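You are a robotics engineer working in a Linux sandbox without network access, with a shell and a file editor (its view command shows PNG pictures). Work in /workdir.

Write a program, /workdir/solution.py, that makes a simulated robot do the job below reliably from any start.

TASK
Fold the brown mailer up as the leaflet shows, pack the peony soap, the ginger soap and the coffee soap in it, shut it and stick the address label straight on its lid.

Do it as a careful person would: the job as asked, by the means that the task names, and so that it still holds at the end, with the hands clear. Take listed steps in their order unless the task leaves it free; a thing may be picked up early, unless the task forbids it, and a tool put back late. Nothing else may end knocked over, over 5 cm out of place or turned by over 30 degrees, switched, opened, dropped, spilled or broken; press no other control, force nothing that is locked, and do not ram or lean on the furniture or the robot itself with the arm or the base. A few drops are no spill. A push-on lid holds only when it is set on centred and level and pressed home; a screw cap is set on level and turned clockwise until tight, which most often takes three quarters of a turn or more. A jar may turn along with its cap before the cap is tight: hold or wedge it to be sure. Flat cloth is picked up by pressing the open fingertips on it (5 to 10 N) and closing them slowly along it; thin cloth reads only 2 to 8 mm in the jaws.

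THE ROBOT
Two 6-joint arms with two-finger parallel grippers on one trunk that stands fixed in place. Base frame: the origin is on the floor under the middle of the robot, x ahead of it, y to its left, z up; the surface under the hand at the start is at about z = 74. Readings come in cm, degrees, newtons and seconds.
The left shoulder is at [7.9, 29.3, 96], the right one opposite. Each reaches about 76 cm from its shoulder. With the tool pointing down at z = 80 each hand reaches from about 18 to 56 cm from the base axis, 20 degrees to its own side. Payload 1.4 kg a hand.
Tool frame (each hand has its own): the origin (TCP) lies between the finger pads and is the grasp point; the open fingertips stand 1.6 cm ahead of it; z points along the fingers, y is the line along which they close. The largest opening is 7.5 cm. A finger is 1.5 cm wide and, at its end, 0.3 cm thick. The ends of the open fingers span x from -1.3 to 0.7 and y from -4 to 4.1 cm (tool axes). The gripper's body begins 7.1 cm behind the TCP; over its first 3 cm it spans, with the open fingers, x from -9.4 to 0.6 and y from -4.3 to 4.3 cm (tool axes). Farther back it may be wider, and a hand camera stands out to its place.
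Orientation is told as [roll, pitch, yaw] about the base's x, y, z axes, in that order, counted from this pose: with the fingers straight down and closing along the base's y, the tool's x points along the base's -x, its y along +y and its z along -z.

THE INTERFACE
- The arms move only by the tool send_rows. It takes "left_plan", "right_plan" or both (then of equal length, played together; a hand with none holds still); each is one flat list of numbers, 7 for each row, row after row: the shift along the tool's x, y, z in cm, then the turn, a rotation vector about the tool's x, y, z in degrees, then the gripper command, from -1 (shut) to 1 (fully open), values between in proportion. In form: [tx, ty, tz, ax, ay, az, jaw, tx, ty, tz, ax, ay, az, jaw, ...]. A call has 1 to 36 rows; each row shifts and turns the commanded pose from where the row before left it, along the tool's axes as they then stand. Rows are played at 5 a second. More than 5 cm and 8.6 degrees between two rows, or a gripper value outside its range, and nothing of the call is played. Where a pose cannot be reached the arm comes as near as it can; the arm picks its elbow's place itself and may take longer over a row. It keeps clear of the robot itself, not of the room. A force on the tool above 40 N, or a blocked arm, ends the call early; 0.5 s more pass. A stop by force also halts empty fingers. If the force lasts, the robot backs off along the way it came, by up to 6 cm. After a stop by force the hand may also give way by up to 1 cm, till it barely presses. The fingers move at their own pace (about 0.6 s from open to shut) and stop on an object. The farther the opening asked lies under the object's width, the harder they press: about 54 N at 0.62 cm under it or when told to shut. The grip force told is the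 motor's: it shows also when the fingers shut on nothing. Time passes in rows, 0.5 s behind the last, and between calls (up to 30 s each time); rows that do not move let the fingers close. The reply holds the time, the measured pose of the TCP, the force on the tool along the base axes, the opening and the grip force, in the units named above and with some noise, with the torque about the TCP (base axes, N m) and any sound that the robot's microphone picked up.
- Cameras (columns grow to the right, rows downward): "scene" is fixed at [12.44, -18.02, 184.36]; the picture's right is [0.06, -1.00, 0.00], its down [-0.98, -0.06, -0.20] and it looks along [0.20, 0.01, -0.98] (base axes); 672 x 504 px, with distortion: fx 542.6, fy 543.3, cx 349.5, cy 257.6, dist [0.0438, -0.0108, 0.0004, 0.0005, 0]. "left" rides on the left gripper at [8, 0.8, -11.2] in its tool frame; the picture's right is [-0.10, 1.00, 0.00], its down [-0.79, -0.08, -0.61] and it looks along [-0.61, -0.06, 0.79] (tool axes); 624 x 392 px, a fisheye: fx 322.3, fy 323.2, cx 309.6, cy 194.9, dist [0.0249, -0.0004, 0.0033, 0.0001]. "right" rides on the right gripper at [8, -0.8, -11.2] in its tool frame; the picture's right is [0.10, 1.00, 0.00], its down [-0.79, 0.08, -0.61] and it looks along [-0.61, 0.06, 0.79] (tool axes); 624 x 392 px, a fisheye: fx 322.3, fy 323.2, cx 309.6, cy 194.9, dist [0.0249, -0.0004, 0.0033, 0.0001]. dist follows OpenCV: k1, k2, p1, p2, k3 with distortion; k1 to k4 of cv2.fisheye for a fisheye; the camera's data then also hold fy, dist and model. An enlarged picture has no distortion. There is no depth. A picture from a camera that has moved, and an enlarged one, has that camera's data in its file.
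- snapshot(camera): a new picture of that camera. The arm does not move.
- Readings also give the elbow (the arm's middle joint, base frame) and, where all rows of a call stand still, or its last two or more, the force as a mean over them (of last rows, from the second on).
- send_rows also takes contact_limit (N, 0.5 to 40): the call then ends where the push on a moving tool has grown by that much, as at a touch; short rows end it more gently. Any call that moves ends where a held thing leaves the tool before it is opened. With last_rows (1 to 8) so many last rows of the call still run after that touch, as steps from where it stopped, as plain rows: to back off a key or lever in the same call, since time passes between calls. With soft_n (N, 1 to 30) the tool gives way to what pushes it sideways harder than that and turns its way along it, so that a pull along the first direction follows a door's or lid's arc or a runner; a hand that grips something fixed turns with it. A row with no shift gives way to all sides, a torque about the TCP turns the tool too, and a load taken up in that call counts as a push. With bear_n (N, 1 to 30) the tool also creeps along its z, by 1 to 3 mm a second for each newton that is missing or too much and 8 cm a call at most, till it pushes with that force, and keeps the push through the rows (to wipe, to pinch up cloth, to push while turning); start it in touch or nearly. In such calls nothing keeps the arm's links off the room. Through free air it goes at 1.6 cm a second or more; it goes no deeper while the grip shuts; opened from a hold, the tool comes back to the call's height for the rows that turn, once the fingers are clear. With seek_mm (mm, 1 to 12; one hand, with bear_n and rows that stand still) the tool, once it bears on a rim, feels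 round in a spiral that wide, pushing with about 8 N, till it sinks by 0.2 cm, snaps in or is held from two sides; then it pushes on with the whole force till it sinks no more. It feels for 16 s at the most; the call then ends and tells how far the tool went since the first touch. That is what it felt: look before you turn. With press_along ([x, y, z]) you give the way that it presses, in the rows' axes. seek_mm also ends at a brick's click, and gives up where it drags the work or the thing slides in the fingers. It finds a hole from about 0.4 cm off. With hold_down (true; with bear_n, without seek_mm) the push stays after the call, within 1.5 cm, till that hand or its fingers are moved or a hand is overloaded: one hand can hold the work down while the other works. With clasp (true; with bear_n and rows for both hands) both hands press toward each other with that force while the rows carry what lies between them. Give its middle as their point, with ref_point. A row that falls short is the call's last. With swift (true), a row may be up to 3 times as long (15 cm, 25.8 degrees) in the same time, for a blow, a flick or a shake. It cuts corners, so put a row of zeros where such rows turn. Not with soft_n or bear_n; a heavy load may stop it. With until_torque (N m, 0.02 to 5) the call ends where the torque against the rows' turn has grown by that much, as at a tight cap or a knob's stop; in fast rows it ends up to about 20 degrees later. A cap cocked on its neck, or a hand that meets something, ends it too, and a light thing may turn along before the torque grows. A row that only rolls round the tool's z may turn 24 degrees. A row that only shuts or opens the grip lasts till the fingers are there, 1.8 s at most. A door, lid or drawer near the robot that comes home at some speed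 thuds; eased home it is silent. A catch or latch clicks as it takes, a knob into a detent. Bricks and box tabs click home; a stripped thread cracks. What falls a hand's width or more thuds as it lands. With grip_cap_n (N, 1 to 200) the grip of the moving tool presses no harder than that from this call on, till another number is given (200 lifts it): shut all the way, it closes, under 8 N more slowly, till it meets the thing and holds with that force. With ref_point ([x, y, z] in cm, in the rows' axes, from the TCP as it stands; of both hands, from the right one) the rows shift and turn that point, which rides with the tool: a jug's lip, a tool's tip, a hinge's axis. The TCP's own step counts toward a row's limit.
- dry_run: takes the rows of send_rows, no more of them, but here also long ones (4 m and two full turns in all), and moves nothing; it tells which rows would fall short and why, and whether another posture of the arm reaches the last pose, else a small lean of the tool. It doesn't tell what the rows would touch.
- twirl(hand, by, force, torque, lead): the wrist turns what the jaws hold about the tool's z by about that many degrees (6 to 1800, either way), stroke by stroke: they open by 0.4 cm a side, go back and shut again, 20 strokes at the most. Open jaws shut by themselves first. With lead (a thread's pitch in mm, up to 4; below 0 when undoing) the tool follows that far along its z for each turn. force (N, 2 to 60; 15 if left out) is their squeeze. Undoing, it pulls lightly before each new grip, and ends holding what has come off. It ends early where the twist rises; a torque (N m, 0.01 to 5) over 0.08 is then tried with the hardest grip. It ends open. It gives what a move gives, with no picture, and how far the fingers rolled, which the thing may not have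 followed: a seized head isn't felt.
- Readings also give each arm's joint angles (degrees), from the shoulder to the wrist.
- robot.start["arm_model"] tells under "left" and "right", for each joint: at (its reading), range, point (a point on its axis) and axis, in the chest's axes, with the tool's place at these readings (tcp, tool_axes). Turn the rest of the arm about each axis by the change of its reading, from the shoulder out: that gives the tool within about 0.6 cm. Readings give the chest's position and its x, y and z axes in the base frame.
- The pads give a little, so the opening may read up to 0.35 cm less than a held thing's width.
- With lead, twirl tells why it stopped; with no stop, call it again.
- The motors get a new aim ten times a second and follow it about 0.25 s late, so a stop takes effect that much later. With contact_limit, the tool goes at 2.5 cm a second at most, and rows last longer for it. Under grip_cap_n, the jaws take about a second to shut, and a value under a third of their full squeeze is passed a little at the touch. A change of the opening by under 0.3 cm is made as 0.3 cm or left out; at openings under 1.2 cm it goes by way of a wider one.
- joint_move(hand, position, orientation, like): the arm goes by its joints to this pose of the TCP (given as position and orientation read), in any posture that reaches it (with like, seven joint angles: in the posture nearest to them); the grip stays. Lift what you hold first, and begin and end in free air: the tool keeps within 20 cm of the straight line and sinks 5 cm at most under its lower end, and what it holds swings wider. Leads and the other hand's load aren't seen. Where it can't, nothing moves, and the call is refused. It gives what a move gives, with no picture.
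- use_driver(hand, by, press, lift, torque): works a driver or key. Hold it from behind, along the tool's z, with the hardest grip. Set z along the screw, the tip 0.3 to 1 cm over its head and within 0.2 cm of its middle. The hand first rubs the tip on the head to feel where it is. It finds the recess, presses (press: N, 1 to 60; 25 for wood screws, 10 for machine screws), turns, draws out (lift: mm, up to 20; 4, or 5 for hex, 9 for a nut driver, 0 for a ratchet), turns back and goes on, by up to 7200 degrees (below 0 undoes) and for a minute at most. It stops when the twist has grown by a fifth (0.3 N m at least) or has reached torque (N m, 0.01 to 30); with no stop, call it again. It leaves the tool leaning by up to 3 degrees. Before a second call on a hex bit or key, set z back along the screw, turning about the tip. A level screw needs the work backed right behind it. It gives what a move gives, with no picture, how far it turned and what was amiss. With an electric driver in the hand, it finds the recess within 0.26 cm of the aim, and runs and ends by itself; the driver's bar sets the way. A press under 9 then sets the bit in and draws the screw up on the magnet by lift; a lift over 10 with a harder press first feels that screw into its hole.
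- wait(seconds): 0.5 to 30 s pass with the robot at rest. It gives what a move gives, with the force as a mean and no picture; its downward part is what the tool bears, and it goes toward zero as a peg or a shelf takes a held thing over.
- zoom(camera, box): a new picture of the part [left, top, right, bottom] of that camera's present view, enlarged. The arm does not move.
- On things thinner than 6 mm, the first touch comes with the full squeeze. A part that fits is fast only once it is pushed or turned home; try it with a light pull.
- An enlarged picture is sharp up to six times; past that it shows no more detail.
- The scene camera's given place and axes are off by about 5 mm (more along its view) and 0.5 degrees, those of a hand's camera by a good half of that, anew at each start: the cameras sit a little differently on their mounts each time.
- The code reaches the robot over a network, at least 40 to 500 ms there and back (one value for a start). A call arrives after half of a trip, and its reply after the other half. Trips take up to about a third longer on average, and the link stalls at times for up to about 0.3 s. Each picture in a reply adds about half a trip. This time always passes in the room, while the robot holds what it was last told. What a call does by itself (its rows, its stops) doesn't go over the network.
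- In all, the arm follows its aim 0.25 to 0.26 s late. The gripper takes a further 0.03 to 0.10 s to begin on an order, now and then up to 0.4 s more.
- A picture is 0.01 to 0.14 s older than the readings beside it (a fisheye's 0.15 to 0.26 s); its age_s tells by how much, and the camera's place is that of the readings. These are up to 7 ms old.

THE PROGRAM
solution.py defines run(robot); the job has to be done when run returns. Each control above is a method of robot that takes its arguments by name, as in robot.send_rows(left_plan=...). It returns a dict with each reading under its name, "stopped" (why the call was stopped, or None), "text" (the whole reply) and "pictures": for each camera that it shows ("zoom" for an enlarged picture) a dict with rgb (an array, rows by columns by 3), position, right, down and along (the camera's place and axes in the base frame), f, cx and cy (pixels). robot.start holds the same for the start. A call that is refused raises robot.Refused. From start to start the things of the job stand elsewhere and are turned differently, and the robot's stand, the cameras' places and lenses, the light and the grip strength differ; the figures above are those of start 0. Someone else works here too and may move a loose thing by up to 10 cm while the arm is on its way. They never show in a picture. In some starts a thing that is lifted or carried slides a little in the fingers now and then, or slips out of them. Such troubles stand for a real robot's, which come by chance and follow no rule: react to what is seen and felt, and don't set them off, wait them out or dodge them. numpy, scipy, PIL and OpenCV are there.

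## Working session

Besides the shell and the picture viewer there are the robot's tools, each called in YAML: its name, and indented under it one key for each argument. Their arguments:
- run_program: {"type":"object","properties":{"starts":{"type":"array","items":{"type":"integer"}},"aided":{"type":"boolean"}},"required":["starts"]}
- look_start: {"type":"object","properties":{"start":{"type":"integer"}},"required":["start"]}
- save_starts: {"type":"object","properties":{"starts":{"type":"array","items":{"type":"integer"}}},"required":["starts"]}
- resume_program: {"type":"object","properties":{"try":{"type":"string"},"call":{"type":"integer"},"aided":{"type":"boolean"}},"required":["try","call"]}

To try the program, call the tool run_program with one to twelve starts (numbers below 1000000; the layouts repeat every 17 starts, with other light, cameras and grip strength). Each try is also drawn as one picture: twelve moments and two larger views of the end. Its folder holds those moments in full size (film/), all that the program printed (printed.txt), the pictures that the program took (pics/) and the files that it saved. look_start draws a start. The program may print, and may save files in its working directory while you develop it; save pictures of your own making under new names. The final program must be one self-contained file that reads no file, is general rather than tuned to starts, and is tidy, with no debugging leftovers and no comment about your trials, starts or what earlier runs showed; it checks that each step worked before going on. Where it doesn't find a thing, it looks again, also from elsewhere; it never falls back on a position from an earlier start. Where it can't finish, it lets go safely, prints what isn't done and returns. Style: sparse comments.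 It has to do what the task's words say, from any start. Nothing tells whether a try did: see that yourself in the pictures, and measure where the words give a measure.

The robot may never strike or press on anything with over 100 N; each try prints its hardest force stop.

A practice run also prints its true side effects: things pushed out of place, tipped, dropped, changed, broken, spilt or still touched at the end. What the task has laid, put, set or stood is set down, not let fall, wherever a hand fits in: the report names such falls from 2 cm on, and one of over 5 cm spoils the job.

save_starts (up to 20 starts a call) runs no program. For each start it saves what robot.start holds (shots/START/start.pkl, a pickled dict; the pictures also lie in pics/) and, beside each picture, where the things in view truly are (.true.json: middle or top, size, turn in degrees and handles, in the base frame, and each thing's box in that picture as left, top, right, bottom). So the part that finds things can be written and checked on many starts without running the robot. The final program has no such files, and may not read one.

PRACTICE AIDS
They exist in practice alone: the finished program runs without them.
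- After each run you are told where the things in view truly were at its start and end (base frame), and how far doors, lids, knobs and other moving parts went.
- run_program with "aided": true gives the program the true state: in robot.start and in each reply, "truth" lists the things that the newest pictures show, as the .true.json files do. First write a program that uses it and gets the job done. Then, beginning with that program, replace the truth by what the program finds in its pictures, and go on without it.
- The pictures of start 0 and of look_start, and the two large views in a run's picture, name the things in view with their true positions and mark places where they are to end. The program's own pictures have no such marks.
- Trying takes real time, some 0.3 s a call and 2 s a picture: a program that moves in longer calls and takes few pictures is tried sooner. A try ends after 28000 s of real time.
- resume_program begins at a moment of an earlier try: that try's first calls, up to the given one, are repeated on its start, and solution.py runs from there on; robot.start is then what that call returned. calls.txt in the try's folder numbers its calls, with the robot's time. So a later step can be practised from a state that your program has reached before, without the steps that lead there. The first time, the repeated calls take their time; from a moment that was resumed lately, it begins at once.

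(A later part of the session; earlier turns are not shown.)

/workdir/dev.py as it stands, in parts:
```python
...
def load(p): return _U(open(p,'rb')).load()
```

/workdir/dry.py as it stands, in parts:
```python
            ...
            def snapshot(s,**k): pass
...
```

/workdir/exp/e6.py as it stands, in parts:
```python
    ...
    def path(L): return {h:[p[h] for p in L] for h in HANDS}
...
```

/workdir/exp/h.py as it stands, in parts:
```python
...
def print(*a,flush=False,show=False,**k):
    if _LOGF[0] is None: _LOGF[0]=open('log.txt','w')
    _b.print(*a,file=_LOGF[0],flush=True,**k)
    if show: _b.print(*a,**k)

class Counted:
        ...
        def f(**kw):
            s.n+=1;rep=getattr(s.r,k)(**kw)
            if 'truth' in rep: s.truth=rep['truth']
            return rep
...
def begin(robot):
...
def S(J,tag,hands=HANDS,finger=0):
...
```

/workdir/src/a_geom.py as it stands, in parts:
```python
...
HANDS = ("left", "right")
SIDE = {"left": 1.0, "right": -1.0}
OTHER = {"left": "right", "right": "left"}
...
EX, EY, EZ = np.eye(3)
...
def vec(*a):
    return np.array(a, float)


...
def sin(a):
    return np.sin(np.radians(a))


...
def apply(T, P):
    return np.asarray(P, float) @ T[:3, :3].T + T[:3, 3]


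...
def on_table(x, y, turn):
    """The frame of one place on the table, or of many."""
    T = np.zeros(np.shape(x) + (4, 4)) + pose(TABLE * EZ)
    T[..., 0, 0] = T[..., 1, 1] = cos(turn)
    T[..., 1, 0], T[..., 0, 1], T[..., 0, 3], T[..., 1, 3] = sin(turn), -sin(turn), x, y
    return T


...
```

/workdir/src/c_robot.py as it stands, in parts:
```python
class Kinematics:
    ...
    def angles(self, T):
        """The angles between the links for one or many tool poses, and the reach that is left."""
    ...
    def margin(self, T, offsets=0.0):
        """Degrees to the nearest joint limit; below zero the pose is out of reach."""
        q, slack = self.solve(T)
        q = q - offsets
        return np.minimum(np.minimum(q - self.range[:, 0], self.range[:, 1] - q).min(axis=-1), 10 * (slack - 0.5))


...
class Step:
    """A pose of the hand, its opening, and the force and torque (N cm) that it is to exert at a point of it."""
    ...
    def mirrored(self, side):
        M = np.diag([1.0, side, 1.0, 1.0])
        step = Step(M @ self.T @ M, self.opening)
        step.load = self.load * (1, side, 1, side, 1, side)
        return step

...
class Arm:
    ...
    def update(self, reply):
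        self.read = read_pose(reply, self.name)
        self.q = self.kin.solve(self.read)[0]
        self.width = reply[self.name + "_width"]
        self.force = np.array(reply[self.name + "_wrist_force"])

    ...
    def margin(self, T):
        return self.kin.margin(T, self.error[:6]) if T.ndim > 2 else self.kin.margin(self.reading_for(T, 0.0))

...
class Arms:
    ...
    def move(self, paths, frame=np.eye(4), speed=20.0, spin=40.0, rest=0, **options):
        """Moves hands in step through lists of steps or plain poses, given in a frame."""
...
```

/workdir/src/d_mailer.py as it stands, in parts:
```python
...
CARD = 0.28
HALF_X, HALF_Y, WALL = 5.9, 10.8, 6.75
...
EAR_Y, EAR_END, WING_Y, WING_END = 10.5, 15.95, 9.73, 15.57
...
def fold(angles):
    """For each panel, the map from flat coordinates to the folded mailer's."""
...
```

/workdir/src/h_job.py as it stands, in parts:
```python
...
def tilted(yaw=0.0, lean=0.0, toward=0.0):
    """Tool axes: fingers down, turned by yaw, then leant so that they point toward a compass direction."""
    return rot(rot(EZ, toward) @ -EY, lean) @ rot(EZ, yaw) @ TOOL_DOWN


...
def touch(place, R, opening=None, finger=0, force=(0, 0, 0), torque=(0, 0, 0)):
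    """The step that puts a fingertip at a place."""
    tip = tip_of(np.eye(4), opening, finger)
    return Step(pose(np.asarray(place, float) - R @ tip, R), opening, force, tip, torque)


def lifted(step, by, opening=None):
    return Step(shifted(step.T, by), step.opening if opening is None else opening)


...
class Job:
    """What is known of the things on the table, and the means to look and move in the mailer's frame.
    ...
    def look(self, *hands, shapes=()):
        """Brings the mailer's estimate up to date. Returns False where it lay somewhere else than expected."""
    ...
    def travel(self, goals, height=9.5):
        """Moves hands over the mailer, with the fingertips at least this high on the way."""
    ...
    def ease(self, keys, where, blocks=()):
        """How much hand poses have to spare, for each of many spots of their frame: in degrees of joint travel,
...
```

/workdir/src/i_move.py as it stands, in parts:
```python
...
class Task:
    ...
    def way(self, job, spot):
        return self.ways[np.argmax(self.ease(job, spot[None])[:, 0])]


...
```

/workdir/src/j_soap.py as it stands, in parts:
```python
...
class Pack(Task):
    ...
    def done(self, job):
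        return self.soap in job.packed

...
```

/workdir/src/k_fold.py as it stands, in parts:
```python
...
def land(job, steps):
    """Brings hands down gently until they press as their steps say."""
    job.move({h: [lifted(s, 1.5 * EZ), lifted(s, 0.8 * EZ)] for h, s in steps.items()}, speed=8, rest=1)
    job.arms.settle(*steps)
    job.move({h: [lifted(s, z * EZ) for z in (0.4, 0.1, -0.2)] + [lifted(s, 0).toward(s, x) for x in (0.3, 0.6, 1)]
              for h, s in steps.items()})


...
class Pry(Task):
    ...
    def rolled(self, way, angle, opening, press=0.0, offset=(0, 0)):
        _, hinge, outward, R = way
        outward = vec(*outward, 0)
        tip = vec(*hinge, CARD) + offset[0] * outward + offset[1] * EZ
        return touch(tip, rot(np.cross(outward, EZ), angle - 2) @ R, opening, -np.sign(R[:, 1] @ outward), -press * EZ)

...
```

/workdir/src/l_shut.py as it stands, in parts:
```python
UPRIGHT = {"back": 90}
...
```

View /tmp/m.png

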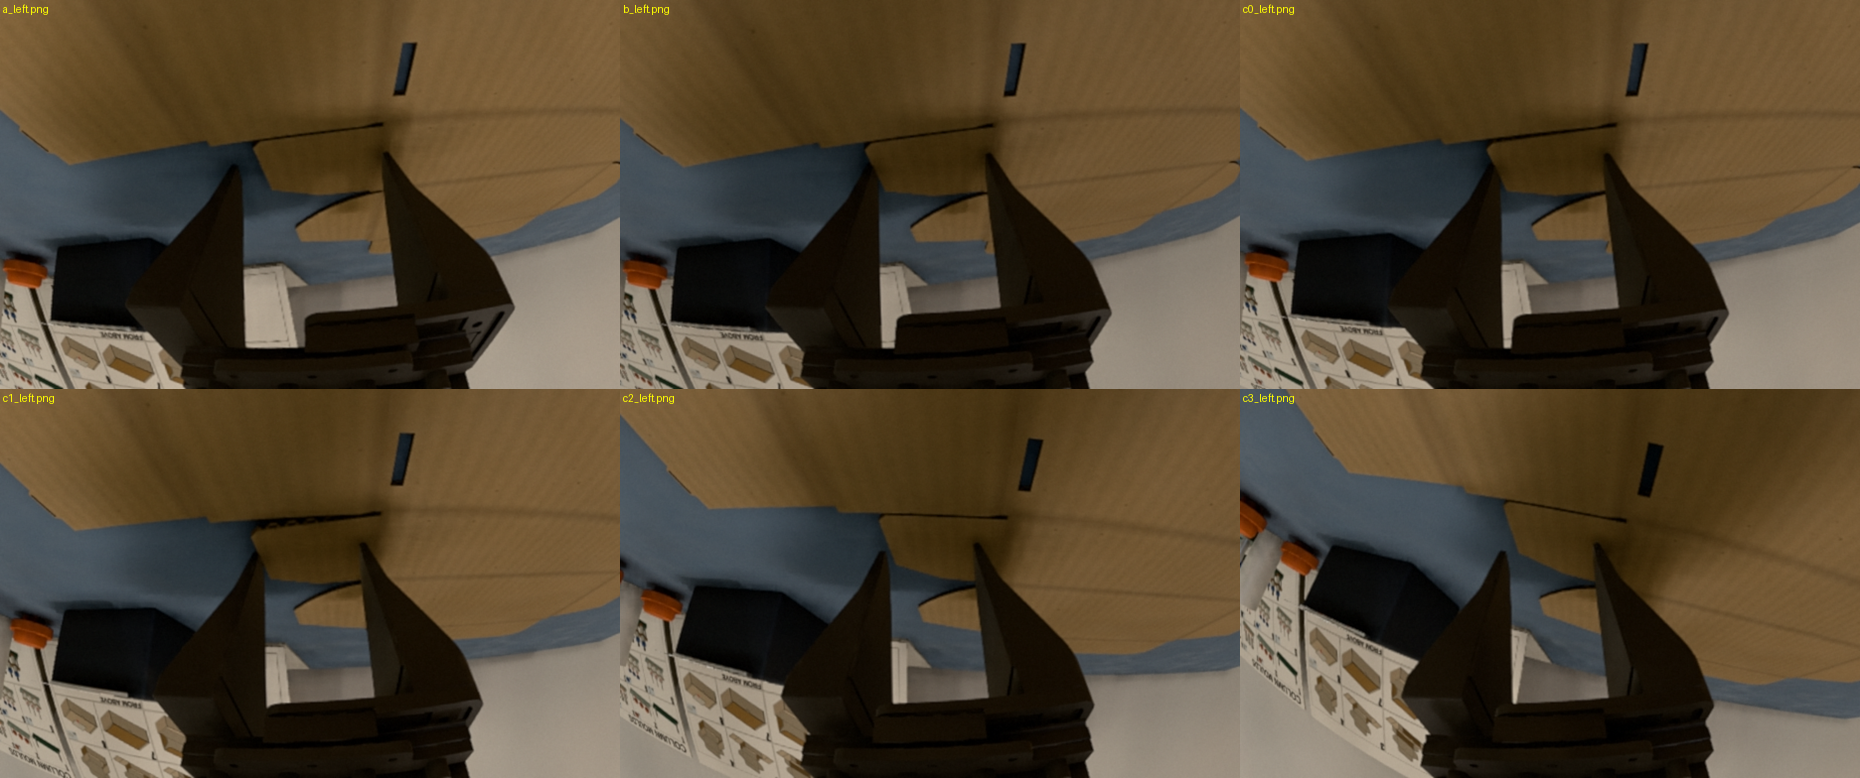

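```bash
cd /workdir && for s in 0 1 4 10; do echo == $s; grep -E "^(\*|clamp|rolled|== call)" runs/074_start$s/log.txt | grep -v "^== call.*ok" | cut -c1-150 | head -32; done
```

```text
== 0
== 1
== 4
== 10
grep: runs/074_start1/log.txt: No such file or directory
grep: runs/074_start4/log.txt: No such file or directory
grep: runs/074_start10/log.txt: No such file or directory
```

```bash
cd /workdir && for s in 0 1 4 10; do echo == $s; grep -E "^(\* .*flap|clamp|rolled)" runs/074_start$s/printed.txt | cut -c1-130 | head -22; done
```

```text
== 0
== 1
* the front flap would not lift way 2 ease 11 at [40.95 0.09 0.19] M[0.3 0.1] -1  
clamp l[-10.1 6.1 0. ] e[-0.6 0.1 -0.1][ 1. 1. -0.] x[ 0. -0. -13.] w6.4 g5 M[0. 0.2] -1  
rolled l[-8.3 6. 2.8] e[-0. 0. 0.1][ 1. -1. -1.] x[ 1. 0. -13.] w6.2 g16 M[0. 0.2] -1 F47 
* the left back ear flap would not lift way 2 ease 11 at [40.26 -0.07 2.06] M[0.2 0.2] -1  
clamp l[ 8.1 13.6 -0.1] e[-0.5 0. -0.3][-0. 1. -0.] x[ 1. 0. -13.] w5.2 g4 M[0.1 0.6] -1  
rolled l[ 8.8 11.9 2.7] e[ 0.2 -0.2 0.2][-0. 0. -1.] x[ -1. 0. -10.] w4.8 g8 M[0.1 0.6] -1 lbe56 
* the left inner flap would not lift way 1 ease 14 at [40.17 0.62 2.92] M[0.1 0.3] -1  
clamp l[-0.3 22.3 -0.1] e[-0.3 0.5 -0.2][ 0. 1. -0.] x[ 0. 0. -13.] w6.1 g4 M[0.1 0.7] -1  
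rolled l[ 0.2 20.1 3.3] e[0.2 0.1 0.3][-0. 0. -0.] x[ -0. -1. -10.] w5.8 g8 M[0.1 0.7] -1 li59 lt2 
* the right back ear flap would not lift way 2 ease 11 at [39.67 1.47 2.83] M[0.3 0.3] -1  
clamp r[ 8.7 14.1 0.1] e[ 0.1 0.5 -0. ][0. 0. 1.] x[ 0. -0. -14.] w5.1 g3 M[ 0.3 -0.1] -1  
rolled r[ 8.9 12.7 2.4] e[0.3 0.4 0.1][ 0. -0. -0.] x[-2. -1. -9.] w4.8 g7 M[ 0.3 -0.1] -1 rbe51 
* the right inner flap would not lift way 2 ease 14 at [39.78 1.33 2.14] M[0.1 0.2] -1  
clamp r[-0.2 22.1 0.1] e[-0.2 0.3 -0. ][ 1. -0. 0.] x[ -0. -0. -13.] w6.2 g8 M[ 0.1 -0.3] -0  
rolled r[-0.1 20.3 3. ] e[-0.1 0.3 0. ][ 0. 1. -0.] x[ -0. -1. -10.] w6.1 g10 M[ 0.1 -0.2] -0 ri60 
== 4
* the front flap would not lift way 8 ease 11 at [39.41 7.92 -2.78] M[0.6 0.2] -0  
clamp r[-9.6 6.3 0.1] e[-0.1 0.3 -0.1][ 1. -1. -1.] x[ -0. 0. -12.] w6.6 g15 M[0.6 0.2] -0  
rolled r[-8.2 6. 2.9] e[0. 0. 0.2][ 0. -1. -1.] x[ 1. 0. -13.] w6.4 g17 M[0.6 0.2] -0 F49 
* the left back ear flap would not lift way 0 ease 14 at [39.25 8.08 -3.58] M[0.5 0.1] 1  
clamp l[ 8.4 13.5 -0. ] e[-0.2 -0.1 -0.2][-0. 0. 0.] x[ -0. 0. -13.] w5.1 g4 M[0.5 0.4] 0  
rolled l[ 8.9 12.2 2.7] e[0.3 0.1 0.3][-1. -0. -0.] x[-0. -1. -9.] w4.6 g9 M[0.4 0.4] 0 lbe56 
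* the left inner flap would not lift way 0 ease 14 at [39.32 8.15 -2.49] M[0.4 0.3] -1  
clamp l[-0.2 22.1 0.1] e[-0.2 0.3 -0. ][ 0. -0. 0.] x[ -0. -0. -12.] w6.1 g3 M[0.4 0.7] -1  
rolled l[ 0.1 20.5 3.7] e[0.1 0.4 0.7][ 0. 0. -0.] x[-0. -2. -9.] w5.2 g8 M[0.4 0.6] -1 li60 
* the right back ear flap would not lift way 5 ease 14 at [39.12 8.4 -2.56] M[0.6 0.3] -0  
clamp l[ 8.1 -13.5 -0.1] e[-0.5 0.1 -0.2][-0. 1. -0.] x[ 0. 0. -14.] w5.2 g11 M[0.4 0.2] -1  
rolled l[ 7.6 -12.3 1.7] e[-1. -0.2 -0.8][ 1. 2. -1.] x[-1. 3. -7.] w3.9 M[0.3 0.5] -1  
* the right back ear flap would not lift way 5 ease 14 at [38.99 8.69 -2.59] M[0.6 0.2] -0  
clamp l[ 8.1 -13.7 0. ] e[-0.5 -0.1 -0.1][-0. 1. -1.] x[ 0. 0. -14.] w5.1 g6 M[ 0.5 -0. ] -0  
rolled l[ 7.6 -12.3 1.7] e[-1. -0.2 -0.7][ 0. 2. -1.] x[-1. 2. -9.] w3.9 M[0.4 0.3] -1  
* the right back ear flap would not lift way 5 ease 14 at [39.41 8.44 -0.51] M[0.4 0.4] -0  
clamp l[ 8.2 -13.5 -0.1] e[-0.4 0.1 -0.2][-0. 0. -0.] x[ 0. 0. -13.] w5.1 g6 M[0.4 0.2] -0  
rolled l[ 7.6 -12.2 1.6] e[-1. -0.1 -0.8][ 1. 1. -1.] x[-1. 3. -8.] w3.8 M[0.2 0.6] -1  
* the right back ear flap would not lift way 5 ease 14 at [39.13 8.89 -1.18] M[0.5 0.3] -1  
clamp l[ 8.1 -13.5 -0.1] e[-0.5 0.1 -0.3][ 0. 1. -1.] x[ 0. 0. -14.] w5.1 g6 M[0.4 0.2] -1  
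rolled l[ 7.6 -12.2 1.6] e[-1. -0.1 -0.9][ 1. 2. -1.] x[-1. 2. -8.] w3.7 M[0.3 0.4] -1  
* the right back ear flap would not lift way 5 ease 14 at [39. 8.99 -1.65] M[0.5 0.2] -0  
== 10
* the front flap would not lift way 11 ease 14 at [ 40.19 5.77 -12.94] M[ 0.4 -0.1] -0  
clamp r[-10.1 -3.3 0.3] e[-0.7 0.2 0.2][ 1. 1. -0.] x[ 1. -1. -16.] w6.5 g10 M[ 0.3 -0.1] -0  
rolled r[-8.6 -3.3 2.8] e[-0.4 0.2 0.1][ 1. -0. -1.] x[ 1. 0. -13.] w6.3 g16 M[ 0.3 -0.1] -0 F47 
* the left back ear flap would not lift way 0 ease 14 at [ 39.55 6.36 -13.75] M[ 0.9 -0.6] 1  
clamp l[ 8.5 13.3 -0.1] e[-0.1 -0.3 -0.3][-0. 0. 0.] x[ -0. 0. -13.] w5.3 g12 M[0.8 0. ] 2  
rolled l[ 8.8 12.1 2.5] e[ 0.2 -0. 0.1][-1. 0. -0.] x[-0. -0. -9.] w4.3 g9 M[ 0.8 -0.2] 1 lbe55 
* the left inner flap would not lift way 0 ease 14 at [ 39.79 5.77 -12.92] M[0.5 0. ] 1  
clamp l[-0.1 22.3 0. ] e[-0.1 0.4 -0.1][-0. 0. 1.] x[ 0. -0. -14.] w6.0 g3 M[0.4 0.5] 0  
rolled l[-0. 20.5 3.3] e[-0. 0.4 0.3][0. 0. 0.] x[ 0. -2. -9.] w5.5 g8 M[0.3 0.4] 0 li60 
* the right back ear flap would not lift way 5 ease 14 at [ 39.88 6.43 -12.59] M[0.7 0.1] 1  
clamp l[ 8.2 -13.7 -0.1] e[-0.4 -0.1 -0.3][0. 0. 0.] x[ 0. -0. -14.] w5.0 g4 M[ 0.5 -0.2] 0  
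rolled l[ 8. -12.4 1.5] e[-0.6 -0.2 -1. ][ 1. 1. -0.] x[-1. 2. -7.] w3.8 M[0.5 0. ] 0  
* the right back ear flap would not lift way 5 ease 14 at [ 39.8 7.05 -12.37] M[ 0.8 -0.2] 0  
clamp l[ 8.2 -13.8 -0.2] e[-0.4 -0.2 -0.3][ 0. 0. -0.] x[ -0. 0. -14.] w5.1 g7 M[ 0.7 -0.4] 0  
rolled l[ 8. -12.3 2.3] e[-0.6 -0.2 -0.2][ 0. 1. -1.] x[ 0. 1. -10.] w4.3 g11 M[ 0.7 -0.2] 0 rbe55 
* the right inner flap would not lift way 5 ease 14 at [ 39.81 6.95 -12.58] M[ 0.7 -0.2] 1  
clamp l[ -0.1 -21.8 0.1] e[-0.1 0.1 -0. ][-0. 0. 0.] x[ 0. 0. -14.] w6.2 g6 M[ 0.6 -0.3] 0  
rolled l[ -0.6 -19.9 3. ] e[-0.6 0.2 -0. ][ 0. 2. -1.] x[ 1. -2. -11.] w5.7 g10 M[ 0.7 -0.3] -1 ri60 
```

```bash
cd /workdir && ls -t exp | head -5; cat exp/e40.py; cat exp/e41.py; cat build.sh; cat ed.py
```

```text
e41.py
e40.py
h.py
all.py
h_old.py
def run(robot):
    job=Job(Counted(robot));A=job.arms
    def probe(hand,R,opening,y,z,name):
        # smallest tip x the robot allows
        T0=touch((42,y,z+TABLE),R,opening).T;rows=[]
        last=A[hand].aim
        seq=[shifted(T0,8*EZ),T0]+[shifted(T0,-k*0.75*EX) for k in range(1,33)]
        for T in seq:
            c=inv(last)@T;rows+=[*map(float,c[:3,3]),*map(float,rotvec(c[:3,:3])),2*opening/OPEN-1];last=T
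        t=job.robot.dry_run(**{hand+'_plan':rows})['text']
        m=re.search(r'row (\d+)[^\n]{0,80}',t)
        if not m: print(name,'free');return
        T=seq[int(m.group(1))-1];P=apply(T,hand_points(hand,opening));k=P[:,0].argmin()
        j=A[hand].kin.joints(A[hand].kin.solve(T)[0])[0]
        print(name,hand,'tip',apply(T,(.3,0,1.6)).round(1),'min',P[k].round(1),'wrist',j[3:].round(1).tolist(),'margin %.0f'%A[hand].kin.margin(T),m.group(0)[:70])
        OUT.append((hand,T,opening,m.group(0)))
    for hand in HANDS:
        s=SIDE[hand]
        for y in (0,12,24,36) if hand=='left' else (12,):
            for z in (1,8):
                for yaw,lean,tw in ((0,4,0),(0,15,0),(0,30,0),(0,46,0),(45,15,45),(-45,15,-45),(-90,20,-90),(90,15,90),(-135,15,-135)):
                    probe(hand,tilted(s*yaw,lean,s*tw),3,s*y,z,f'y{y} z{z} yaw{yaw} lean{lean}')
    pickle.dump(OUT,open('probe.pkl','wb'))
    A.move({h:REST.mirrored(SIDE[h]) for h in HANDS},rest=3)
    for k in range(2):
        r=A.reply;print('before',r['time'],r['left_position'],r['left_orientation'],r['right_position'],r['left_joint angles'])
        r=job.robot.joint_move(hand='left',position=r['left_position'],orientation=r['left_orientation'],like=r['left_joint angles'])
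        print('after',r['time'],r['left_position'],r['left_orientation'],r['right_position'],r['left_joint angles'],notes_of(r));A.note(r)
OUT=[]
import traceback
def run(robot):
    job,tasks,name=begin(robot)
    if 'start4' in name:
        task=[t for t in tasks if not t.done(job)][0];way=task.ways[5];self=task
        hand, rest, down = way[0], job.angles[self.name], self.down(way)
        def clamped(angle):
            step = self.rolled(way, angle, self.length - 0.3, 0.9 * self.clamp)
            step.opening -= 0.3 + min(angle / 10, 1)
            return step
        job.rest(OTHER[hand])
        job.travel({hand: lifted(down, (2.5 + self.length * sin(rest)) * EZ)})
        job.look(hand)
        land(job, {hand: Step(down.T, down.opening, (0, 0, -12))});S(job,'landed',[hand],1);S(job,'landed',[hand],-1);snap(job,'a','left')
        job.move({hand: Step(down.T, self.length - 0.4, (0, 0, -12))}, rest=5, grip_cap_n=20)
        S(job, 'clamp', [hand],1);S(job,'',[hand],-1);snap(job,'b','left')
        for k,part in enumerate(((0,0),(1,2,4),(7,10),(15,20))):
            job.move({hand: [clamped(a) for a in part]}, grip_cap_n=self.clamp,rest=1)
            S(job, f'{part}', [hand],1);S(job,'',[hand],-1);snap(job,f'c{k}','left')
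    else:
        oversee(job);fold_wings(job);ckpt(job,tasks,'wings');hand='left';allang(job,'w')
        turns = [a for a in sweep(0, 80, 2) if job.margin(hand, on_tuck(a, 0)) > 15];print(turns[-1])
        start = on_tuck(0, 5)
        job.travel({hand: lifted(start, 12 * EY + EZ)}, height=18)
        job.move({hand: start}, speed=12, rest=1)
        job.arms.settle(hand)
        job.arms.grip({hand: 0});S(job,'grip');snap(job,'g')
        for k,part in enumerate(np.array_split(sweep(0, turns[-1], 6),4)):
            job.move({hand: [on_tuck(a, 0, 0) for a in part]}, rest=1);S(job,f'{part[-1]:.0f}');snap(job,f't{k}')
#!/bin/bash
# build.sh exp/file.py [resume checkpoint] : sources + dev helpers + experiment -> solution.py
cd /workdir; cat src/[a-y]_*.py dev.py exp/h.py $1 > solution.py; python3 -m py_compile solution.py
if [ -n "$2" ]; then echo $2 > resume.txt; else rm -f resume.txt; fi
def rep(f,a,b,n=1):
    p='/workdir/src/'+f+'.py';s=open(p).read()
    assert s.count(a)==n,(f,a[:60],s.count(a))
    open(p,'w').write(s.replace(a,b))
def between(f,a,b,new):
    p='/workdir/src/'+f+'.py';s=open(p).read()
    i=s.index(a);j=s.index(b,i) if b else len(s)
    open(p,'w').write(s[:i]+new+s[j:])
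```

```bash
cd /workdir && cat >> exp/h.py <<'E'
def variant():
    import fcntl
    with open('/workdir/variant.txt','r+') as f:
        fcntl.flock(f,fcntl.LOCK_EX);k=int(f.read());f.seek(0);f.write(str(k+1));f.truncate()
    return k
E
echo 0 > variant.txt; chmod 666 variant.txt
cat > exp/e42.py <<'E'
def run(robot):
    job,tasks,name=begin(robot)
    k=variant();P,cap,H=[(18,13,0),(12,13,4),(18,13,4),(23,13,0)][k%4];print('variant',P,cap,H)
    task=[t for t in tasks if not t.done(job)][0];way=task.ways[5];self=task
    hand, rest, down = way[0], job.angles[self.name], self.down(way);out=vec(*way[2],0)
    def clamped(angle,x=1):
        step = self.rolled(way, angle, self.length - 0.3, P)
        step.load+=Step(step.T,0,-H*x*out*(angle<25)).load
        step.opening -= 0.3 + min(angle / 10, 1)
        return step
    job.rest(OTHER[hand])
    job.travel({hand: lifted(down, (2.5 + self.length * sin(rest)) * EZ)})
    job.look(hand)
    land(job, {hand: Step(down.T, down.opening, (0, 0, -12))})
    job.move({hand: Step(down.T, self.length - 0.4, (0, 0, -12))}, rest=5, grip_cap_n=20)
    S(job, 'clamp', [hand],1);S(job,'',[hand],-1)
    for k,part in enumerate(((0,0),(1,2,4),(7,10),(15,20),(25,30,35,40,45,50,55))):
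        job.move({hand: [clamped(a) for a in part]}, grip_cap_n=cap,rest=1)
        job.robot.snapshot(camera=hand)
        S(job, f'{part}', [hand],1);S(job,'',[hand],-1)
E
./build.sh exp/e42.py
```

```text
(no output)
```

resume_program:
  try: "074_start4"
  call: 109
  aided: true

```text
start 4: the program ran to its end; ended at 239 s after 17 calls; force stops 0; side effects: parcel right back ear is still touched; picture: runs/078_start4/film.png
truly, at the start (base frame, cm): brown mailer middle [42.6, 8.1, 74.1], turned -72.0 degrees; peony soap middle [34.9, 39.2, 75.0], turned -101.0 degrees; brown mailer inside top [43.0, 8.3, 74.3], turned -72.0 degrees; ginger soap middle [45.6, 38.6, 75.0], turned 83.0 degrees; coffee soap middle [60.7, 37.3, 75.0], turned -105.0 degrees; address label middle [54.9, -25.2, 81.6], turned -90.0 degrees; brown mailer left inner wall middle [35.8, 28.7, 74.1], turned to 0.0 degrees (shut 90.0, open 0.0); brown mailer left wall top middle [36.9, 25.2, 74.1], turned to 0.0 degrees (shut 90.0, open 0.0); brown mailer front wall middle [33.8, 5.2, 74.1], turned to 0.0 degrees (shut 90.0, open 0.0); brown mailer left outer wall middle [38.1, 21.6, 74.1], turned to -0.0 degrees (shut 90.0, open 0.0); brown mailer left front ear middle [29.8, 17.7, 74.1], turned to -0.0 degrees (shut 90.0, open 0.0); brown mailer right front ear middle [38.1, -7.2, 74.1], turned to -0.0 degrees (shut 90.0, open 0.0); brown mailer left back ear middle [47.2, 23.5, 74.1], turned to 0.0 degrees (shut 90.0, open 0.0); brown mailer right outer wall middle [47.1, -5.4, 74.1], turned to -0.0 degrees (shut 90.0, open 0.0); brown mailer right wall top middle [48.3, -8.9, 74.1], turned to 0.0 degrees (shut 90.0, open 0.0); brown mailer left lid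 wing middle [56.3, 25.6, 74.1], turned to 0.0 degrees (shut 90.0, open 0.0)
truly, at the end (base frame, cm): brown mailer middle [39.6, 8.6, 74.2], turned -93.0 degrees; peony soap middle [35.4, 42.5, 75.0], turned -180.0 degrees; brown mailer inside top [40.0, 8.6, 74.3], turned -93.0 degrees; ginger soap middle [47.2, 40.4, 75.0], turned -1.0 degrees; address label middle [54.9, -25.2, 81.6], turned -90.0 degrees; brown mailer right back ear middle [48.1, -3.8, 76.4], turned to 57.3 degrees (shut 90.0, open 0.0); brown mailer right outer wall middle [38.8, -5.6, 74.2], turned to 0.1 degrees (shut 90.0, open 0.0); brown mailer right lid wing middle [57.4, -4.7, 74.2], turned to 0.2 degrees (shut 90.0, open 0.0); brown mailer right wall top middle [38.6, -9.3, 74.2], turned to 0.2 degrees (shut 90.0, open 0.0); brown mailer back wall middle [48.9, 8.1, 74.1], turned to 0.0 degrees (shut 90.0, open 0.0); brown mailer right inner wall middle [38.4, -13.0, 74.2], turned to -0.0 degrees (shut 90.0, open 0.0); brown mailer lid middle [58.1, 7.6, 74.2], turned to 0.0 degrees (shut 90.0, open 0.0); brown mailer right front ear middle [30.0, -4.0, 75.5], turned to 0.0 degrees (shut 90.0, open 0.0); brown mailer front wall middle [30.7, 9.1, 75.6], turned to 24.5 degrees (shut 90.0, open 0.0); brown mailer tuck flap middle [66.8, 7.0, 74.2], turned to -0.0 degrees (shut 90.0, open 0.0); foot bung middle [39.0, -40.5, 75.7], turned -90.0 degrees
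truly, parts that move: brown mailer left inner wall turns from 90 (shut) to 0 (open) degrees: 0 at the start, 0 to 0 on the way, 0 at the end; brown mailer left wall top turns from 90 (shut) to 0 (open) degrees: 0 at the start, 0 to 0 on the way, 0 at the end; brown mailer front wall turns from 90 (shut) to 0 (open) degrees: 0 at the start, 0 to 24.5 on the way, 24.5 at the end; brown mailer left outer wall turns from 90 (shut) to 0 (open) degrees: -0 at the start, -0 to -0 on the way, -0 at the end; brown mailer left front ear turns from 90 (shut) to 0 (open) degrees: -0 at the start, -0 to -0 on the way, -0 at the end; brown mailer right front ear turns from 90 (shut) to 0 (open) degrees: -0 at the start, -0 to -0 on the way, 0 at the end; brown mailer left back ear turns from 90 (shut) to 0 (open) degrees: 0 at the start, 0 to 0 on the way, 0 at the end; brown mailer right outer wall turns from 90 (shut) to 0 (open) degrees: -0 at the start, -0 to 0.1 on the way, 0.1 at the end
resumed from /workdir/runs/074_start4/ck_109.npy 0.2236316415695871
```

resume_program:
  try: "074_start4"
  call: 109
  aided: true

```text
start 4: the program ran to its end; ended at 239 s after 17 calls; force stops 0; side effects: parcel right back ear is still touched; picture: runs/079_start4/film.png
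truly, at the start (base frame, cm): brown mailer middle [42.6, 8.1, 74.1], turned -72.0 degrees; peony soap middle [34.9, 39.2, 75.0], turned -101.0 degrees; brown mailer inside top [43.0, 8.3, 74.3], turned -72.0 degrees; ginger soap middle [45.6, 38.6, 75.0], turned 83.0 degrees; coffee soap middle [60.7, 37.3, 75.0], turned -105.0 degrees; address label middle [54.9, -25.2, 81.6], turned -90.0 degrees; brown mailer left inner wall middle [35.8, 28.7, 74.1], turned to 0.0 degrees (shut 90.0, open 0.0); brown mailer left wall top middle [36.9, 25.2, 74.1], turned to 0.0 degrees (shut 90.0, open 0.0); brown mailer front wall middle [33.8, 5.2, 74.1], turned to 0.0 degrees (shut 90.0, open 0.0); brown mailer left outer wall middle [38.1, 21.6, 74.1], turned to -0.0 degrees (shut 90.0, open 0.0); brown mailer left front ear middle [29.8, 17.7, 74.1], turned to -0.0 degrees (shut 90.0, open 0.0); brown mailer right front ear middle [38.1, -7.2, 74.1], turned to -0.0 degrees (shut 90.0, open 0.0); brown mailer left back ear middle [47.2, 23.5, 74.1], turned to 0.0 degrees (shut 90.0, open 0.0); brown mailer right outer wall middle [47.1, -5.4, 74.1], turned to -0.0 degrees (shut 90.0, open 0.0); brown mailer right wall top middle [48.3, -8.9, 74.1], turned to 0.0 degrees (shut 90.0, open 0.0); brown mailer left lid wing middle [56.3, 25.6, 74.1], turned to 0.0 degrees (shut 90.0, open 0.0)
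truly, at the end (base frame, cm): brown mailer middle [39.2, 10.4, 74.2], turned -93.0 degrees; peony soap middle [35.4, 42.5, 75.0], turned -180.0 degrees; brown mailer inside top [39.6, 10.4, 74.3], turned -93.0 degrees; ginger soap middle [47.2, 40.4, 75.0], turned -1.0 degrees; coffee soap middle [60.7, 37.3, 75.0], turned -105.0 degrees; address label middle [54.9, -25.2, 81.6], turned -90.0 degrees; brown mailer right back ear middle [47.7, -3.2, 74.1], turned to 0.0 degrees (shut 90.0, open 0.0); brown mailer right outer wall middle [38.5, -3.8, 74.2], turned to 0.1 degrees (shut 90.0, open 0.0); brown mailer right wall top middle [38.3, -7.6, 74.2], turned to 0.2 degrees (shut 90.0, open 0.0); brown mailer right lid wing middle [57.0, -2.8, 74.2], turned to 0.2 degrees (shut 90.0, open 0.0); brown mailer back wall middle [48.5, 9.9, 74.1], turned to 0.0 degrees (shut 90.0, open 0.0); brown mailer right inner wall middle [38.1, -11.2, 74.2], turned to -0.0 degrees (shut 90.0, open 0.0); brown mailer lid middle [57.6, 9.4, 74.1], turned to 0.0 degrees (shut 90.0, open 0.0); brown mailer right front ear middle [29.7, -2.3, 75.5], turned to 0.0 degrees (shut 90.0, open 0.0); brown mailer front wall middle [30.2, 10.8, 75.6], turned to 24.4 degrees (shut 90.0, open 0.0); brown mailer tuck flap middle [66.4, 9.0, 74.2], turned to -0.0 degrees (shut 90.0, open 0.0)
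truly, parts that move: brown mailer left inner wall turns from 90 (shut) to 0 (open) degrees: 0 at the start, 0 to 0 on the way, 0 at the end; brown mailer left wall top turns from 90 (shut) to 0 (open) degrees: 0 at the start, 0 to 0 on the way, 0 at the end; brown mailer front wall turns from 90 (shut) to 0 (open) degrees: 0 at the start, 0 to 24.5 on the way, 24.4 at the end; brown mailer left outer wall turns from 90 (shut) to 0 (open) degrees: -0 at the start, -0 to -0 on the way, -0 at the end; brown mailer left front ear turns from 90 (shut) to 0 (open) degrees: -0 at the start, -0 to -0 on the way, -0 at the end; brown mailer right front ear turns from 90 (shut) to 0 (open) degrees: -0 at the start, -0 to -0 on the way, 0 at the end; brown mailer left back ear turns from 90 (shut) to 0 (open) degrees: 0 at the start, 0 to 0 on the way, 0 at the end; brown mailer right outer wall turns from 90 (shut) to 0 (open) degrees: -0 at the start, -0 to 0.1 on the way, 0.1 at the end
resumed from /workdir/runs/074_start4/ck_109.npy 0.2236316415695871
```

resume_program:
  try: "074_start4"
  call: 109
  aided: true

```text
start 4: the program ran to its end; ended at 239 s after 17 calls; force stops 0; side effects: parcel right back ear is still touched; picture: runs/080_start4/film.png
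truly, at the start (base frame, cm): brown mailer middle [42.6, 8.1, 74.1], turned -72.0 degrees; peony soap middle [34.9, 39.2, 75.0], turned -101.0 degrees; brown mailer inside top [43.0, 8.3, 74.3], turned -72.0 degrees; ginger soap middle [45.6, 38.6, 75.0], turned 83.0 degrees; coffee soap middle [60.7, 37.3, 75.0], turned -105.0 degrees; address label middle [54.9, -25.2, 81.6], turned -90.0 degrees; brown mailer left inner wall middle [35.8, 28.7, 74.1], turned to 0.0 degrees (shut 90.0, open 0.0); brown mailer left wall top middle [36.9, 25.2, 74.1], turned to 0.0 degrees (shut 90.0, open 0.0); brown mailer front wall middle [33.8, 5.2, 74.1], turned to 0.0 degrees (shut 90.0, open 0.0); brown mailer left outer wall middle [38.1, 21.6, 74.1], turned to -0.0 degrees (shut 90.0, open 0.0); brown mailer left front ear middle [29.8, 17.7, 74.1], turned to -0.0 degrees (shut 90.0, open 0.0); brown mailer right front ear middle [38.1, -7.2, 74.1], turned to -0.0 degrees (shut 90.0, open 0.0); brown mailer left back ear middle [47.2, 23.5, 74.1], turned to 0.0 degrees (shut 90.0, open 0.0); brown mailer right outer wall middle [47.1, -5.4, 74.1], turned to -0.0 degrees (shut 90.0, open 0.0); brown mailer right wall top middle [48.3, -8.9, 74.1], turned to 0.0 degrees (shut 90.0, open 0.0); brown mailer left lid wing middle [56.3, 25.6, 74.1], turned to 0.0 degrees (shut 90.0, open 0.0)
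truly, at the end (base frame, cm): brown mailer middle [39.4, 9.6, 74.2], turned -93.0 degrees; peony soap middle [35.4, 42.5, 75.0], turned -180.0 degrees; brown mailer inside top [39.8, 9.6, 74.3], turned -93.0 degrees; ginger soap middle [47.2, 40.4, 75.0], turned -1.0 degrees; address label middle [54.9, -25.2, 81.6], turned -90.0 degrees; brown mailer right back ear middle [47.9, -2.8, 76.3], turned to 55.6 degrees (shut 90.0, open 0.0); brown mailer right outer wall middle [38.6, -4.6, 74.2], turned to 0.1 degrees (shut 90.0, open 0.0); brown mailer right lid wing middle [57.2, -3.6, 74.2], turned to 0.2 degrees (shut 90.0, open 0.0); brown mailer right wall top middle [38.4, -8.3, 74.2], turned to 0.2 degrees (shut 90.0, open 0.0); brown mailer back wall middle [48.7, 9.1, 74.1], turned to 0.0 degrees (shut 90.0, open 0.0); brown mailer right inner wall middle [38.2, -12.0, 74.2], turned to -0.0 degrees (shut 90.0, open 0.0); brown mailer lid middle [57.8, 8.6, 74.1], turned to 0.1 degrees (shut 90.0, open 0.0); brown mailer right front ear middle [29.8, -3.0, 75.5], turned to 0.0 degrees (shut 90.0, open 0.0); brown mailer front wall middle [30.4, 10.1, 75.6], turned to 24.4 degrees (shut 90.0, open 0.0); brown mailer tuck flap middle [66.6, 8.1, 74.2], turned to -0.0 degrees (shut 90.0, open 0.0); foot bung middle [39.0, -40.5, 75.7], turned -90.0 degrees
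truly, parts that move: brown mailer left inner wall turns from 90 (shut) to 0 (open) degrees: 0 at the start, 0 to 0 on the way, 0 at the end; brown mailer left wall top turns from 90 (shut) to 0 (open) degrees: 0 at the start, 0 to 0 on the way, 0 at the end; brown mailer front wall turns from 90 (shut) to 0 (open) degrees: 0 at the start, 0 to 24.5 on the way, 24.4 at the end; brown mailer left outer wall turns from 90 (shut) to 0 (open) degrees: -0 at the start, -0 to -0 on the way, -0 at the end; brown mailer left front ear turns from 90 (shut) to 0 (open) degrees: -0 at the start, -0 to -0 on the way, -0 at the end; brown mailer right front ear turns from 90 (shut) to 0 (open) degrees: -0 at the start, -0 to -0 on the way, 0 at the end; brown mailer left back ear turns from 90 (shut) to 0 (open) degrees: 0 at the start, 0 to 0 on the way, 0 at the end; brown mailer right outer wall turns from 90 (shut) to 0 (open) degrees: -0 at the start, -0 to 0.1 on the way, 0.1 at the end
resumed from /workdir/runs/074_start4/ck_109.npy 0.2236316415695871
```

```bash
cd /workdir && for r in 078 079 080; do tail -n +2 runs/${r}_start4/log.txt | cut -c1-120; done
```

```text
variant 18 13 0
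  look111 [113 124] [39.   8.6 -2.6] [ 0.6  0.3 -0.4] F27/24
seek 0.36 0.36 M[0.5 0.3] -0 F24 
clamp l[ 8.1 -11. -0. ] e[-0.5 -0.1 -0.3][ 0. 1. -1.] x[ -0. 2. -12.] w5.0 g5 M[0.6 0. ] -0  
 l[ 8. -16.3 -0.3] e[-0.6 -0.1 -0.3][ 0. 1. -1.] x[ 1. -1. -15.] w5.0 g5 M[0.6 0. ] -0  
(0, 0) l[ 8. -11.1 -0.3] e[-0.6 -0.5 -0.6][ 0. 0. -1.] x[ 1. 1. -21.] w4.9 g9 M[0.6 0. ] -0  
 l[ 7.9 -16.2 -0.5] e[-0.7 -0.5 -0.6][ 0. 0. -1.] x[ 2. -4. -23.] w4.9 g9 M[0.6 0. ] -0  
(1, 2, 4) l[ 8.1 -11.2 0. ] e[-0.5 -0.5 -0.2][-1. 0. -1.] x[ -0. 1. -17.] w4.8 g10 M[0.6 0. ] -0 rbe5 
 l[ 8. -16.2 0.3] e[-0.6 -0.5 -0.2][-1. 0. -1.] x[ -0. -2. -16.] w4.8 g10 M[0.6 0. ] -0  
(7, 10) l[ 8. -11.1 0.1] e[-0.6 -0.4 -0.2][-1. 0. -1.] x[ -0. 1. -17.] w4.8 g10 M[0.6 0. ] -0 rbe11 
 l[ 7.9 -16.1 0.8] e[-0.7 -0.4 -0.2][-1. 0. -1.] x[ -1. -1. -13.] w4.8 g10 M[0.6 0. ] -0  
(15, 20) l[ 7.9 -11. 0.1] e[-0.7 -0.3 -0.2][-1. 1. -1.] x[ -1. 1. -15.] w4.8 g10 M[0.6 0. ] -0 rbe21 
 l[ 7.8 -15.7 1.7] e[-0.8 -0.3 -0.2][-1. 1. -1.] x[ -2. 1. -10.] w4.8 g10 M[0.6 0. ] -0  
  !! 124 |stopped in row 8 (left hand): the arm was blocked (hand on something outside); the commanded pose is now the m
(25, 30, 35, 40, 45, 50, 55) l[ 8.1 -11.3 1.4] e[ 0.1 -0.4 0.6][-1. -1. -1.] x[ 0. 0. -1.] w3.9 M[0.6 0. ] -0 rbe57 
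 l[ 8.1 -13.7 4.8] e[ 0. -0.4 0.6][-1. -1. -1.] x[ 0. 0. -1.] w3.9 M[0.6 0. ] -0  
variant 12 13 4
  look111 [113 124] [39.   8.6 -2.6] [ 0.6  0.3 -0.4] F27/24
seek 0.36 0.36 M[0.5 0.3] -0 F24 
clamp l[ 8.3 -10.9 -0. ] e[-0.3 0. -0.3][-0. 0. -1.] x[ -1. 2. -12.] w5.1 g8 M[0.6 0. ] -0  
 l[ 8.2 -16.3 -0.2] e[-0.4 0. -0.3][-0. 0. -1.] x[ 1. -1. -14.] w5.1 g8 M[0.6 0. ] -0  
(0, 0) l[ 8.1 -10. 0.1] e[-0.5 0.7 -0.1][1. 1. 0.] x[ -1. 4. -10.] w4.9 g3 M[0.2 1. ] -0  
 l[ 8.1 -15.1 -0.1] e[-0.5 0.7 -0.2][1. 1. 0.] x[ 0. 2. -12.] w4.9 g3 M[0.2 1. ] -0  
(1, 2, 4) l[ 8.1 -10.1 0.1] e[-0.5 0.6 -0.2][2. 1. 0.] x[ 1. 3. -13.] w4.6 g3 M[0.2 1.1] -0 rbe3 
 l[ 8.1 -15. 0.2] e[-0.5 0.6 -0.3][2. 1. 0.] x[ 1. 1. -12.] w4.6 g3 M[0.2 1.1] -0  
(7, 10) l[ 7.9 -10. 0.3] e[-0.7 1.1 -0.1][ 2. 1. -0.] x[ 1. 3. -13.] w4.0 g8 M[0.1 1.7] -0 rbe9 
 l[ 7.9 -14.3 0.7] e[-0.7 1. -0.2][ 2. 1. -0.] x[ 0. 1. -11.] w4.0 g8 M[0.1 1.7] -0  
(15, 20) l[ 7.6 -9.7 0.1] e[-1. 1.4 -0.4][3. 2. 0.] x[ 0. 2. -12.] w3.9 M[0.1 1.8] -0  
 l[ 7.6 -13.6 1.2] e[-1. 1.4 -0.6][3. 2. 0.] x[-1. 2. -8.] w3.9 M[0.1 1.8] -0  
(25, 30, 35, 40, 45, 50, 55) l[ 7.4 -9.7 -0.1] e[-1.2 1.2 -0.9][0. 4. 0.] x[ 3. -5. -16.] w3.8 M[0.1 1.8] -0  
 l[ 7.7 -12.1 3.2] e[-0.9 1.2 -0.9][0. 4. 0.] x[ 2. -5. -13.] w3.8 M[0.1 1.8] -0  
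variant 18 13 4
  look111 [116 123] [39.   8.6 -2.6] [ 0.6  0.3 -0.4] F27/24
seek 0.37 0.37 M[0.5 0.3] -0 F24 
clamp l[ 8.3 -10.9 0. ] e[-0.3 0. -0.2][-0. 0. -1.] x[ -0. 2. -12.] w5.1 g6 M[0.6 0.1] -0  
 l[ 8.2 -16.3 -0.2] e[-0.4 0. -0.2][-0. 0. -1.] x[ 1. -1. -15.] w5.1 g6 M[0.6 0.1] -0  
(0, 0) l[ 8. -10.7 -0.3] e[-0.6 -0.1 -0.6][ 0. 1. -1.] x[ 1. 5. -20.] w5.0 g10 M[0.6 0.1] -0  
 l[ 7.9 -15.9 -0.5] e[-0.7 -0.1 -0.6][ 0. 1. -1.] x[ 2. 0. -23.] w5.0 g10 M[0.6 0.1] -0  
(1, 2, 4) l[ 8.2 -10.7 -0. ] e[-0.4 -0.2 -0.3][-1. 0. -1.] x[ -1. 5. -16.] w5.0 g9 M[0.6 0.1] -0 rbe5 
 l[ 8.1 -15.9 0.2] e[-0.5 -0.1 -0.3][-1. 0. -1.] x[ -0. 2. -16.] w5.0 g9 M[0.6 0.1] -0  
(7, 10) l[ 8. -10.5 -0.1] e[-0.6 0.1 -0.4][ 0. 0. -1.] x[ -1. 5. -16.] w5.0 g8 M[0.5 0.3] -1 rbe11 
 l[ 7.9 -15.6 0.6] e[-0.7 0.1 -0.4][ 0. 0. -1.] x[ -1. 3. -13.] w5.0 g8 M[0.5 0.3] -1  
(15, 20) l[ 7.6 -9.7 -0.1] e[-1. 1. -0.5][ 2. 1. -0.] x[ 0. 3. -17.] w4.8 g13 M[0.3 1.1] -0 rbe19 
 l[ 7.7 -14.5 1.3] e[-0.9 0.9 -0.6][ 2. 1. -0.] x[ -2. 3. -11.] w4.8 g13 M[0.3 1.1] -0  
(25, 30, 35, 40, 45, 50, 55) l[ 7.4 -9.6 -0.2] e[-1.2 1. -0.6][ 0. 3. -1.] x[ 4. -5. -23.] w4.8 g12 M[0.3 1. ] -0 rbe56 
 l[ 7.6 -12.6 3.9] e[-1. 1. -0.6][ 0. 3. -1.] x[ 2. -5. -18.] w4.8 g12 M[0.3 1. ] -0  
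```

```bash
cd /workdir && cat off.py; cat > /tmp/t.py <<'E'
import sys;sys.path.insert(0,'/workdir')
from off import *
d=load('/workdir/runs/077_start1/ck_307.pkl')[0]
J=Job.__new__(Job);J.__dict__.update(d)
def aw(angle, rest, X,lean,away=0.0):
    wing = fold({**UPRIGHT, "left wing": angle})["left wing"]
    tip = apply(wing, (X, WING_Y + 3.4, -0.1 - away))
    opening = HALF_X + CARD / 2 + np.interp(angle, (118, 150), (1.4, -0.1)) - tip[0] - 0.12
    return touch(tip, tilted(-90, lean, -90), max(0.0, opening), -1)
W=np.array([[37.5,0.5,-10],[39,0,0],[36,4,0],[42,2,5],[45,0,0]])
for X,lean in((19.8,62),(18.3,62),(17.3,62),(17.3,68),(16.8,56),(18.3,70)):
    print(X,lean,[J.ease([(h,aw(a,60,X,lean)) for h in HANDS for a in (60,178)],W[k:k+1])[0].round() for k in range(len(W))],
      [min(J.arms[h].margin(on_table(*w)@aw(a,60,X,lean).mirrored(SIDE[h]).T) for h in HANDS for a in (60,178)).round() for w in W])
    s=aw(178,60,X,lean);P=apply(s.T,[(-.4,0,1.6),(-1.4,0,0),(-3,0,-1.7),(-6.8,0,-5.5)]);print('   ',P[:,1:].round(1).tolist())
E
python3 /tmp/t.py
```

```text
import glob,pickle
for _f in sorted(glob.glob('/workdir/src/[a-y]_*.py'))+['/workdir/dev.py']: exec(compile(open(_f).read(),_f,'exec'))
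class FakeRobot:
    def __init__(s,i): s.start=pickle.load(open(f'/workdir/shots/{i}/start.pkl','rb'))
19.8 62 [np.float64(14.0), np.float64(14.0), np.float64(14.0), np.float64(14.0), np.float64(14.0)] [np.float64(20.0), np.float64(26.0), np.float64(26.0), np.float64(26.0), np.float64(26.0)]
    [[6.0, 14.7], [7.0, 16.3], [7.7, 18.5], [9.3, 23.6]]
18.3 62 [np.float64(14.0), np.float64(6.0), np.float64(14.0), np.float64(6.0), np.float64(6.0)] [np.float64(20.0), np.float64(26.0), np.float64(26.0), np.float64(26.0), np.float64(26.0)]
    [[6.0, 13.2], [7.0, 14.8], [7.7, 17.0], [9.3, 22.1]]
17.3 62 [np.float64(14.0), np.float64(1.0), np.float64(14.0), np.float64(1.0), np.float64(1.0)] [np.float64(20.0), np.float64(26.0), np.float64(26.0), np.float64(26.0), np.float64(26.0)]
    [[6.0, 12.2], [7.0, 13.8], [7.7, 16.0], [9.3, 21.1]]
17.3 68 [np.float64(14.0), np.float64(-5.0), np.float64(11.0), np.float64(-5.0), np.float64(-8.0)] [np.float64(14.0), np.float64(20.0), np.float64(20.0), np.float64(20.0), np.float64(20.0)]
    [[6.1, 12.2], [7.2, 13.7], [8.2, 15.8], [10.3, 20.8]]
16.8 56 [np.float64(14.0), np.float64(8.0), np.float64(14.0), np.float64(8.0), np.float64(8.0)] [np.float64(25.0), np.float64(32.0), np.float64(31.0), np.float64(32.0), np.float64(32.0)]
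    [[5.9, 11.6], [6.7, 13.3], [7.2, 15.6], [8.3, 20.9]]
18.3 70 [np.float64(13.0), np.float64(-4.0), np.float64(11.0), np.float64(-4.0), np.float64(-6.0)] [np.float64(11.0), np.float64(18.0), np.float64(18.0), np.float64(18.0), np.float64(18.0)]
    [[6.1, 13.2], [7.3, 14.7], [8.3, 16.8], [10.6, 21.6]]
```

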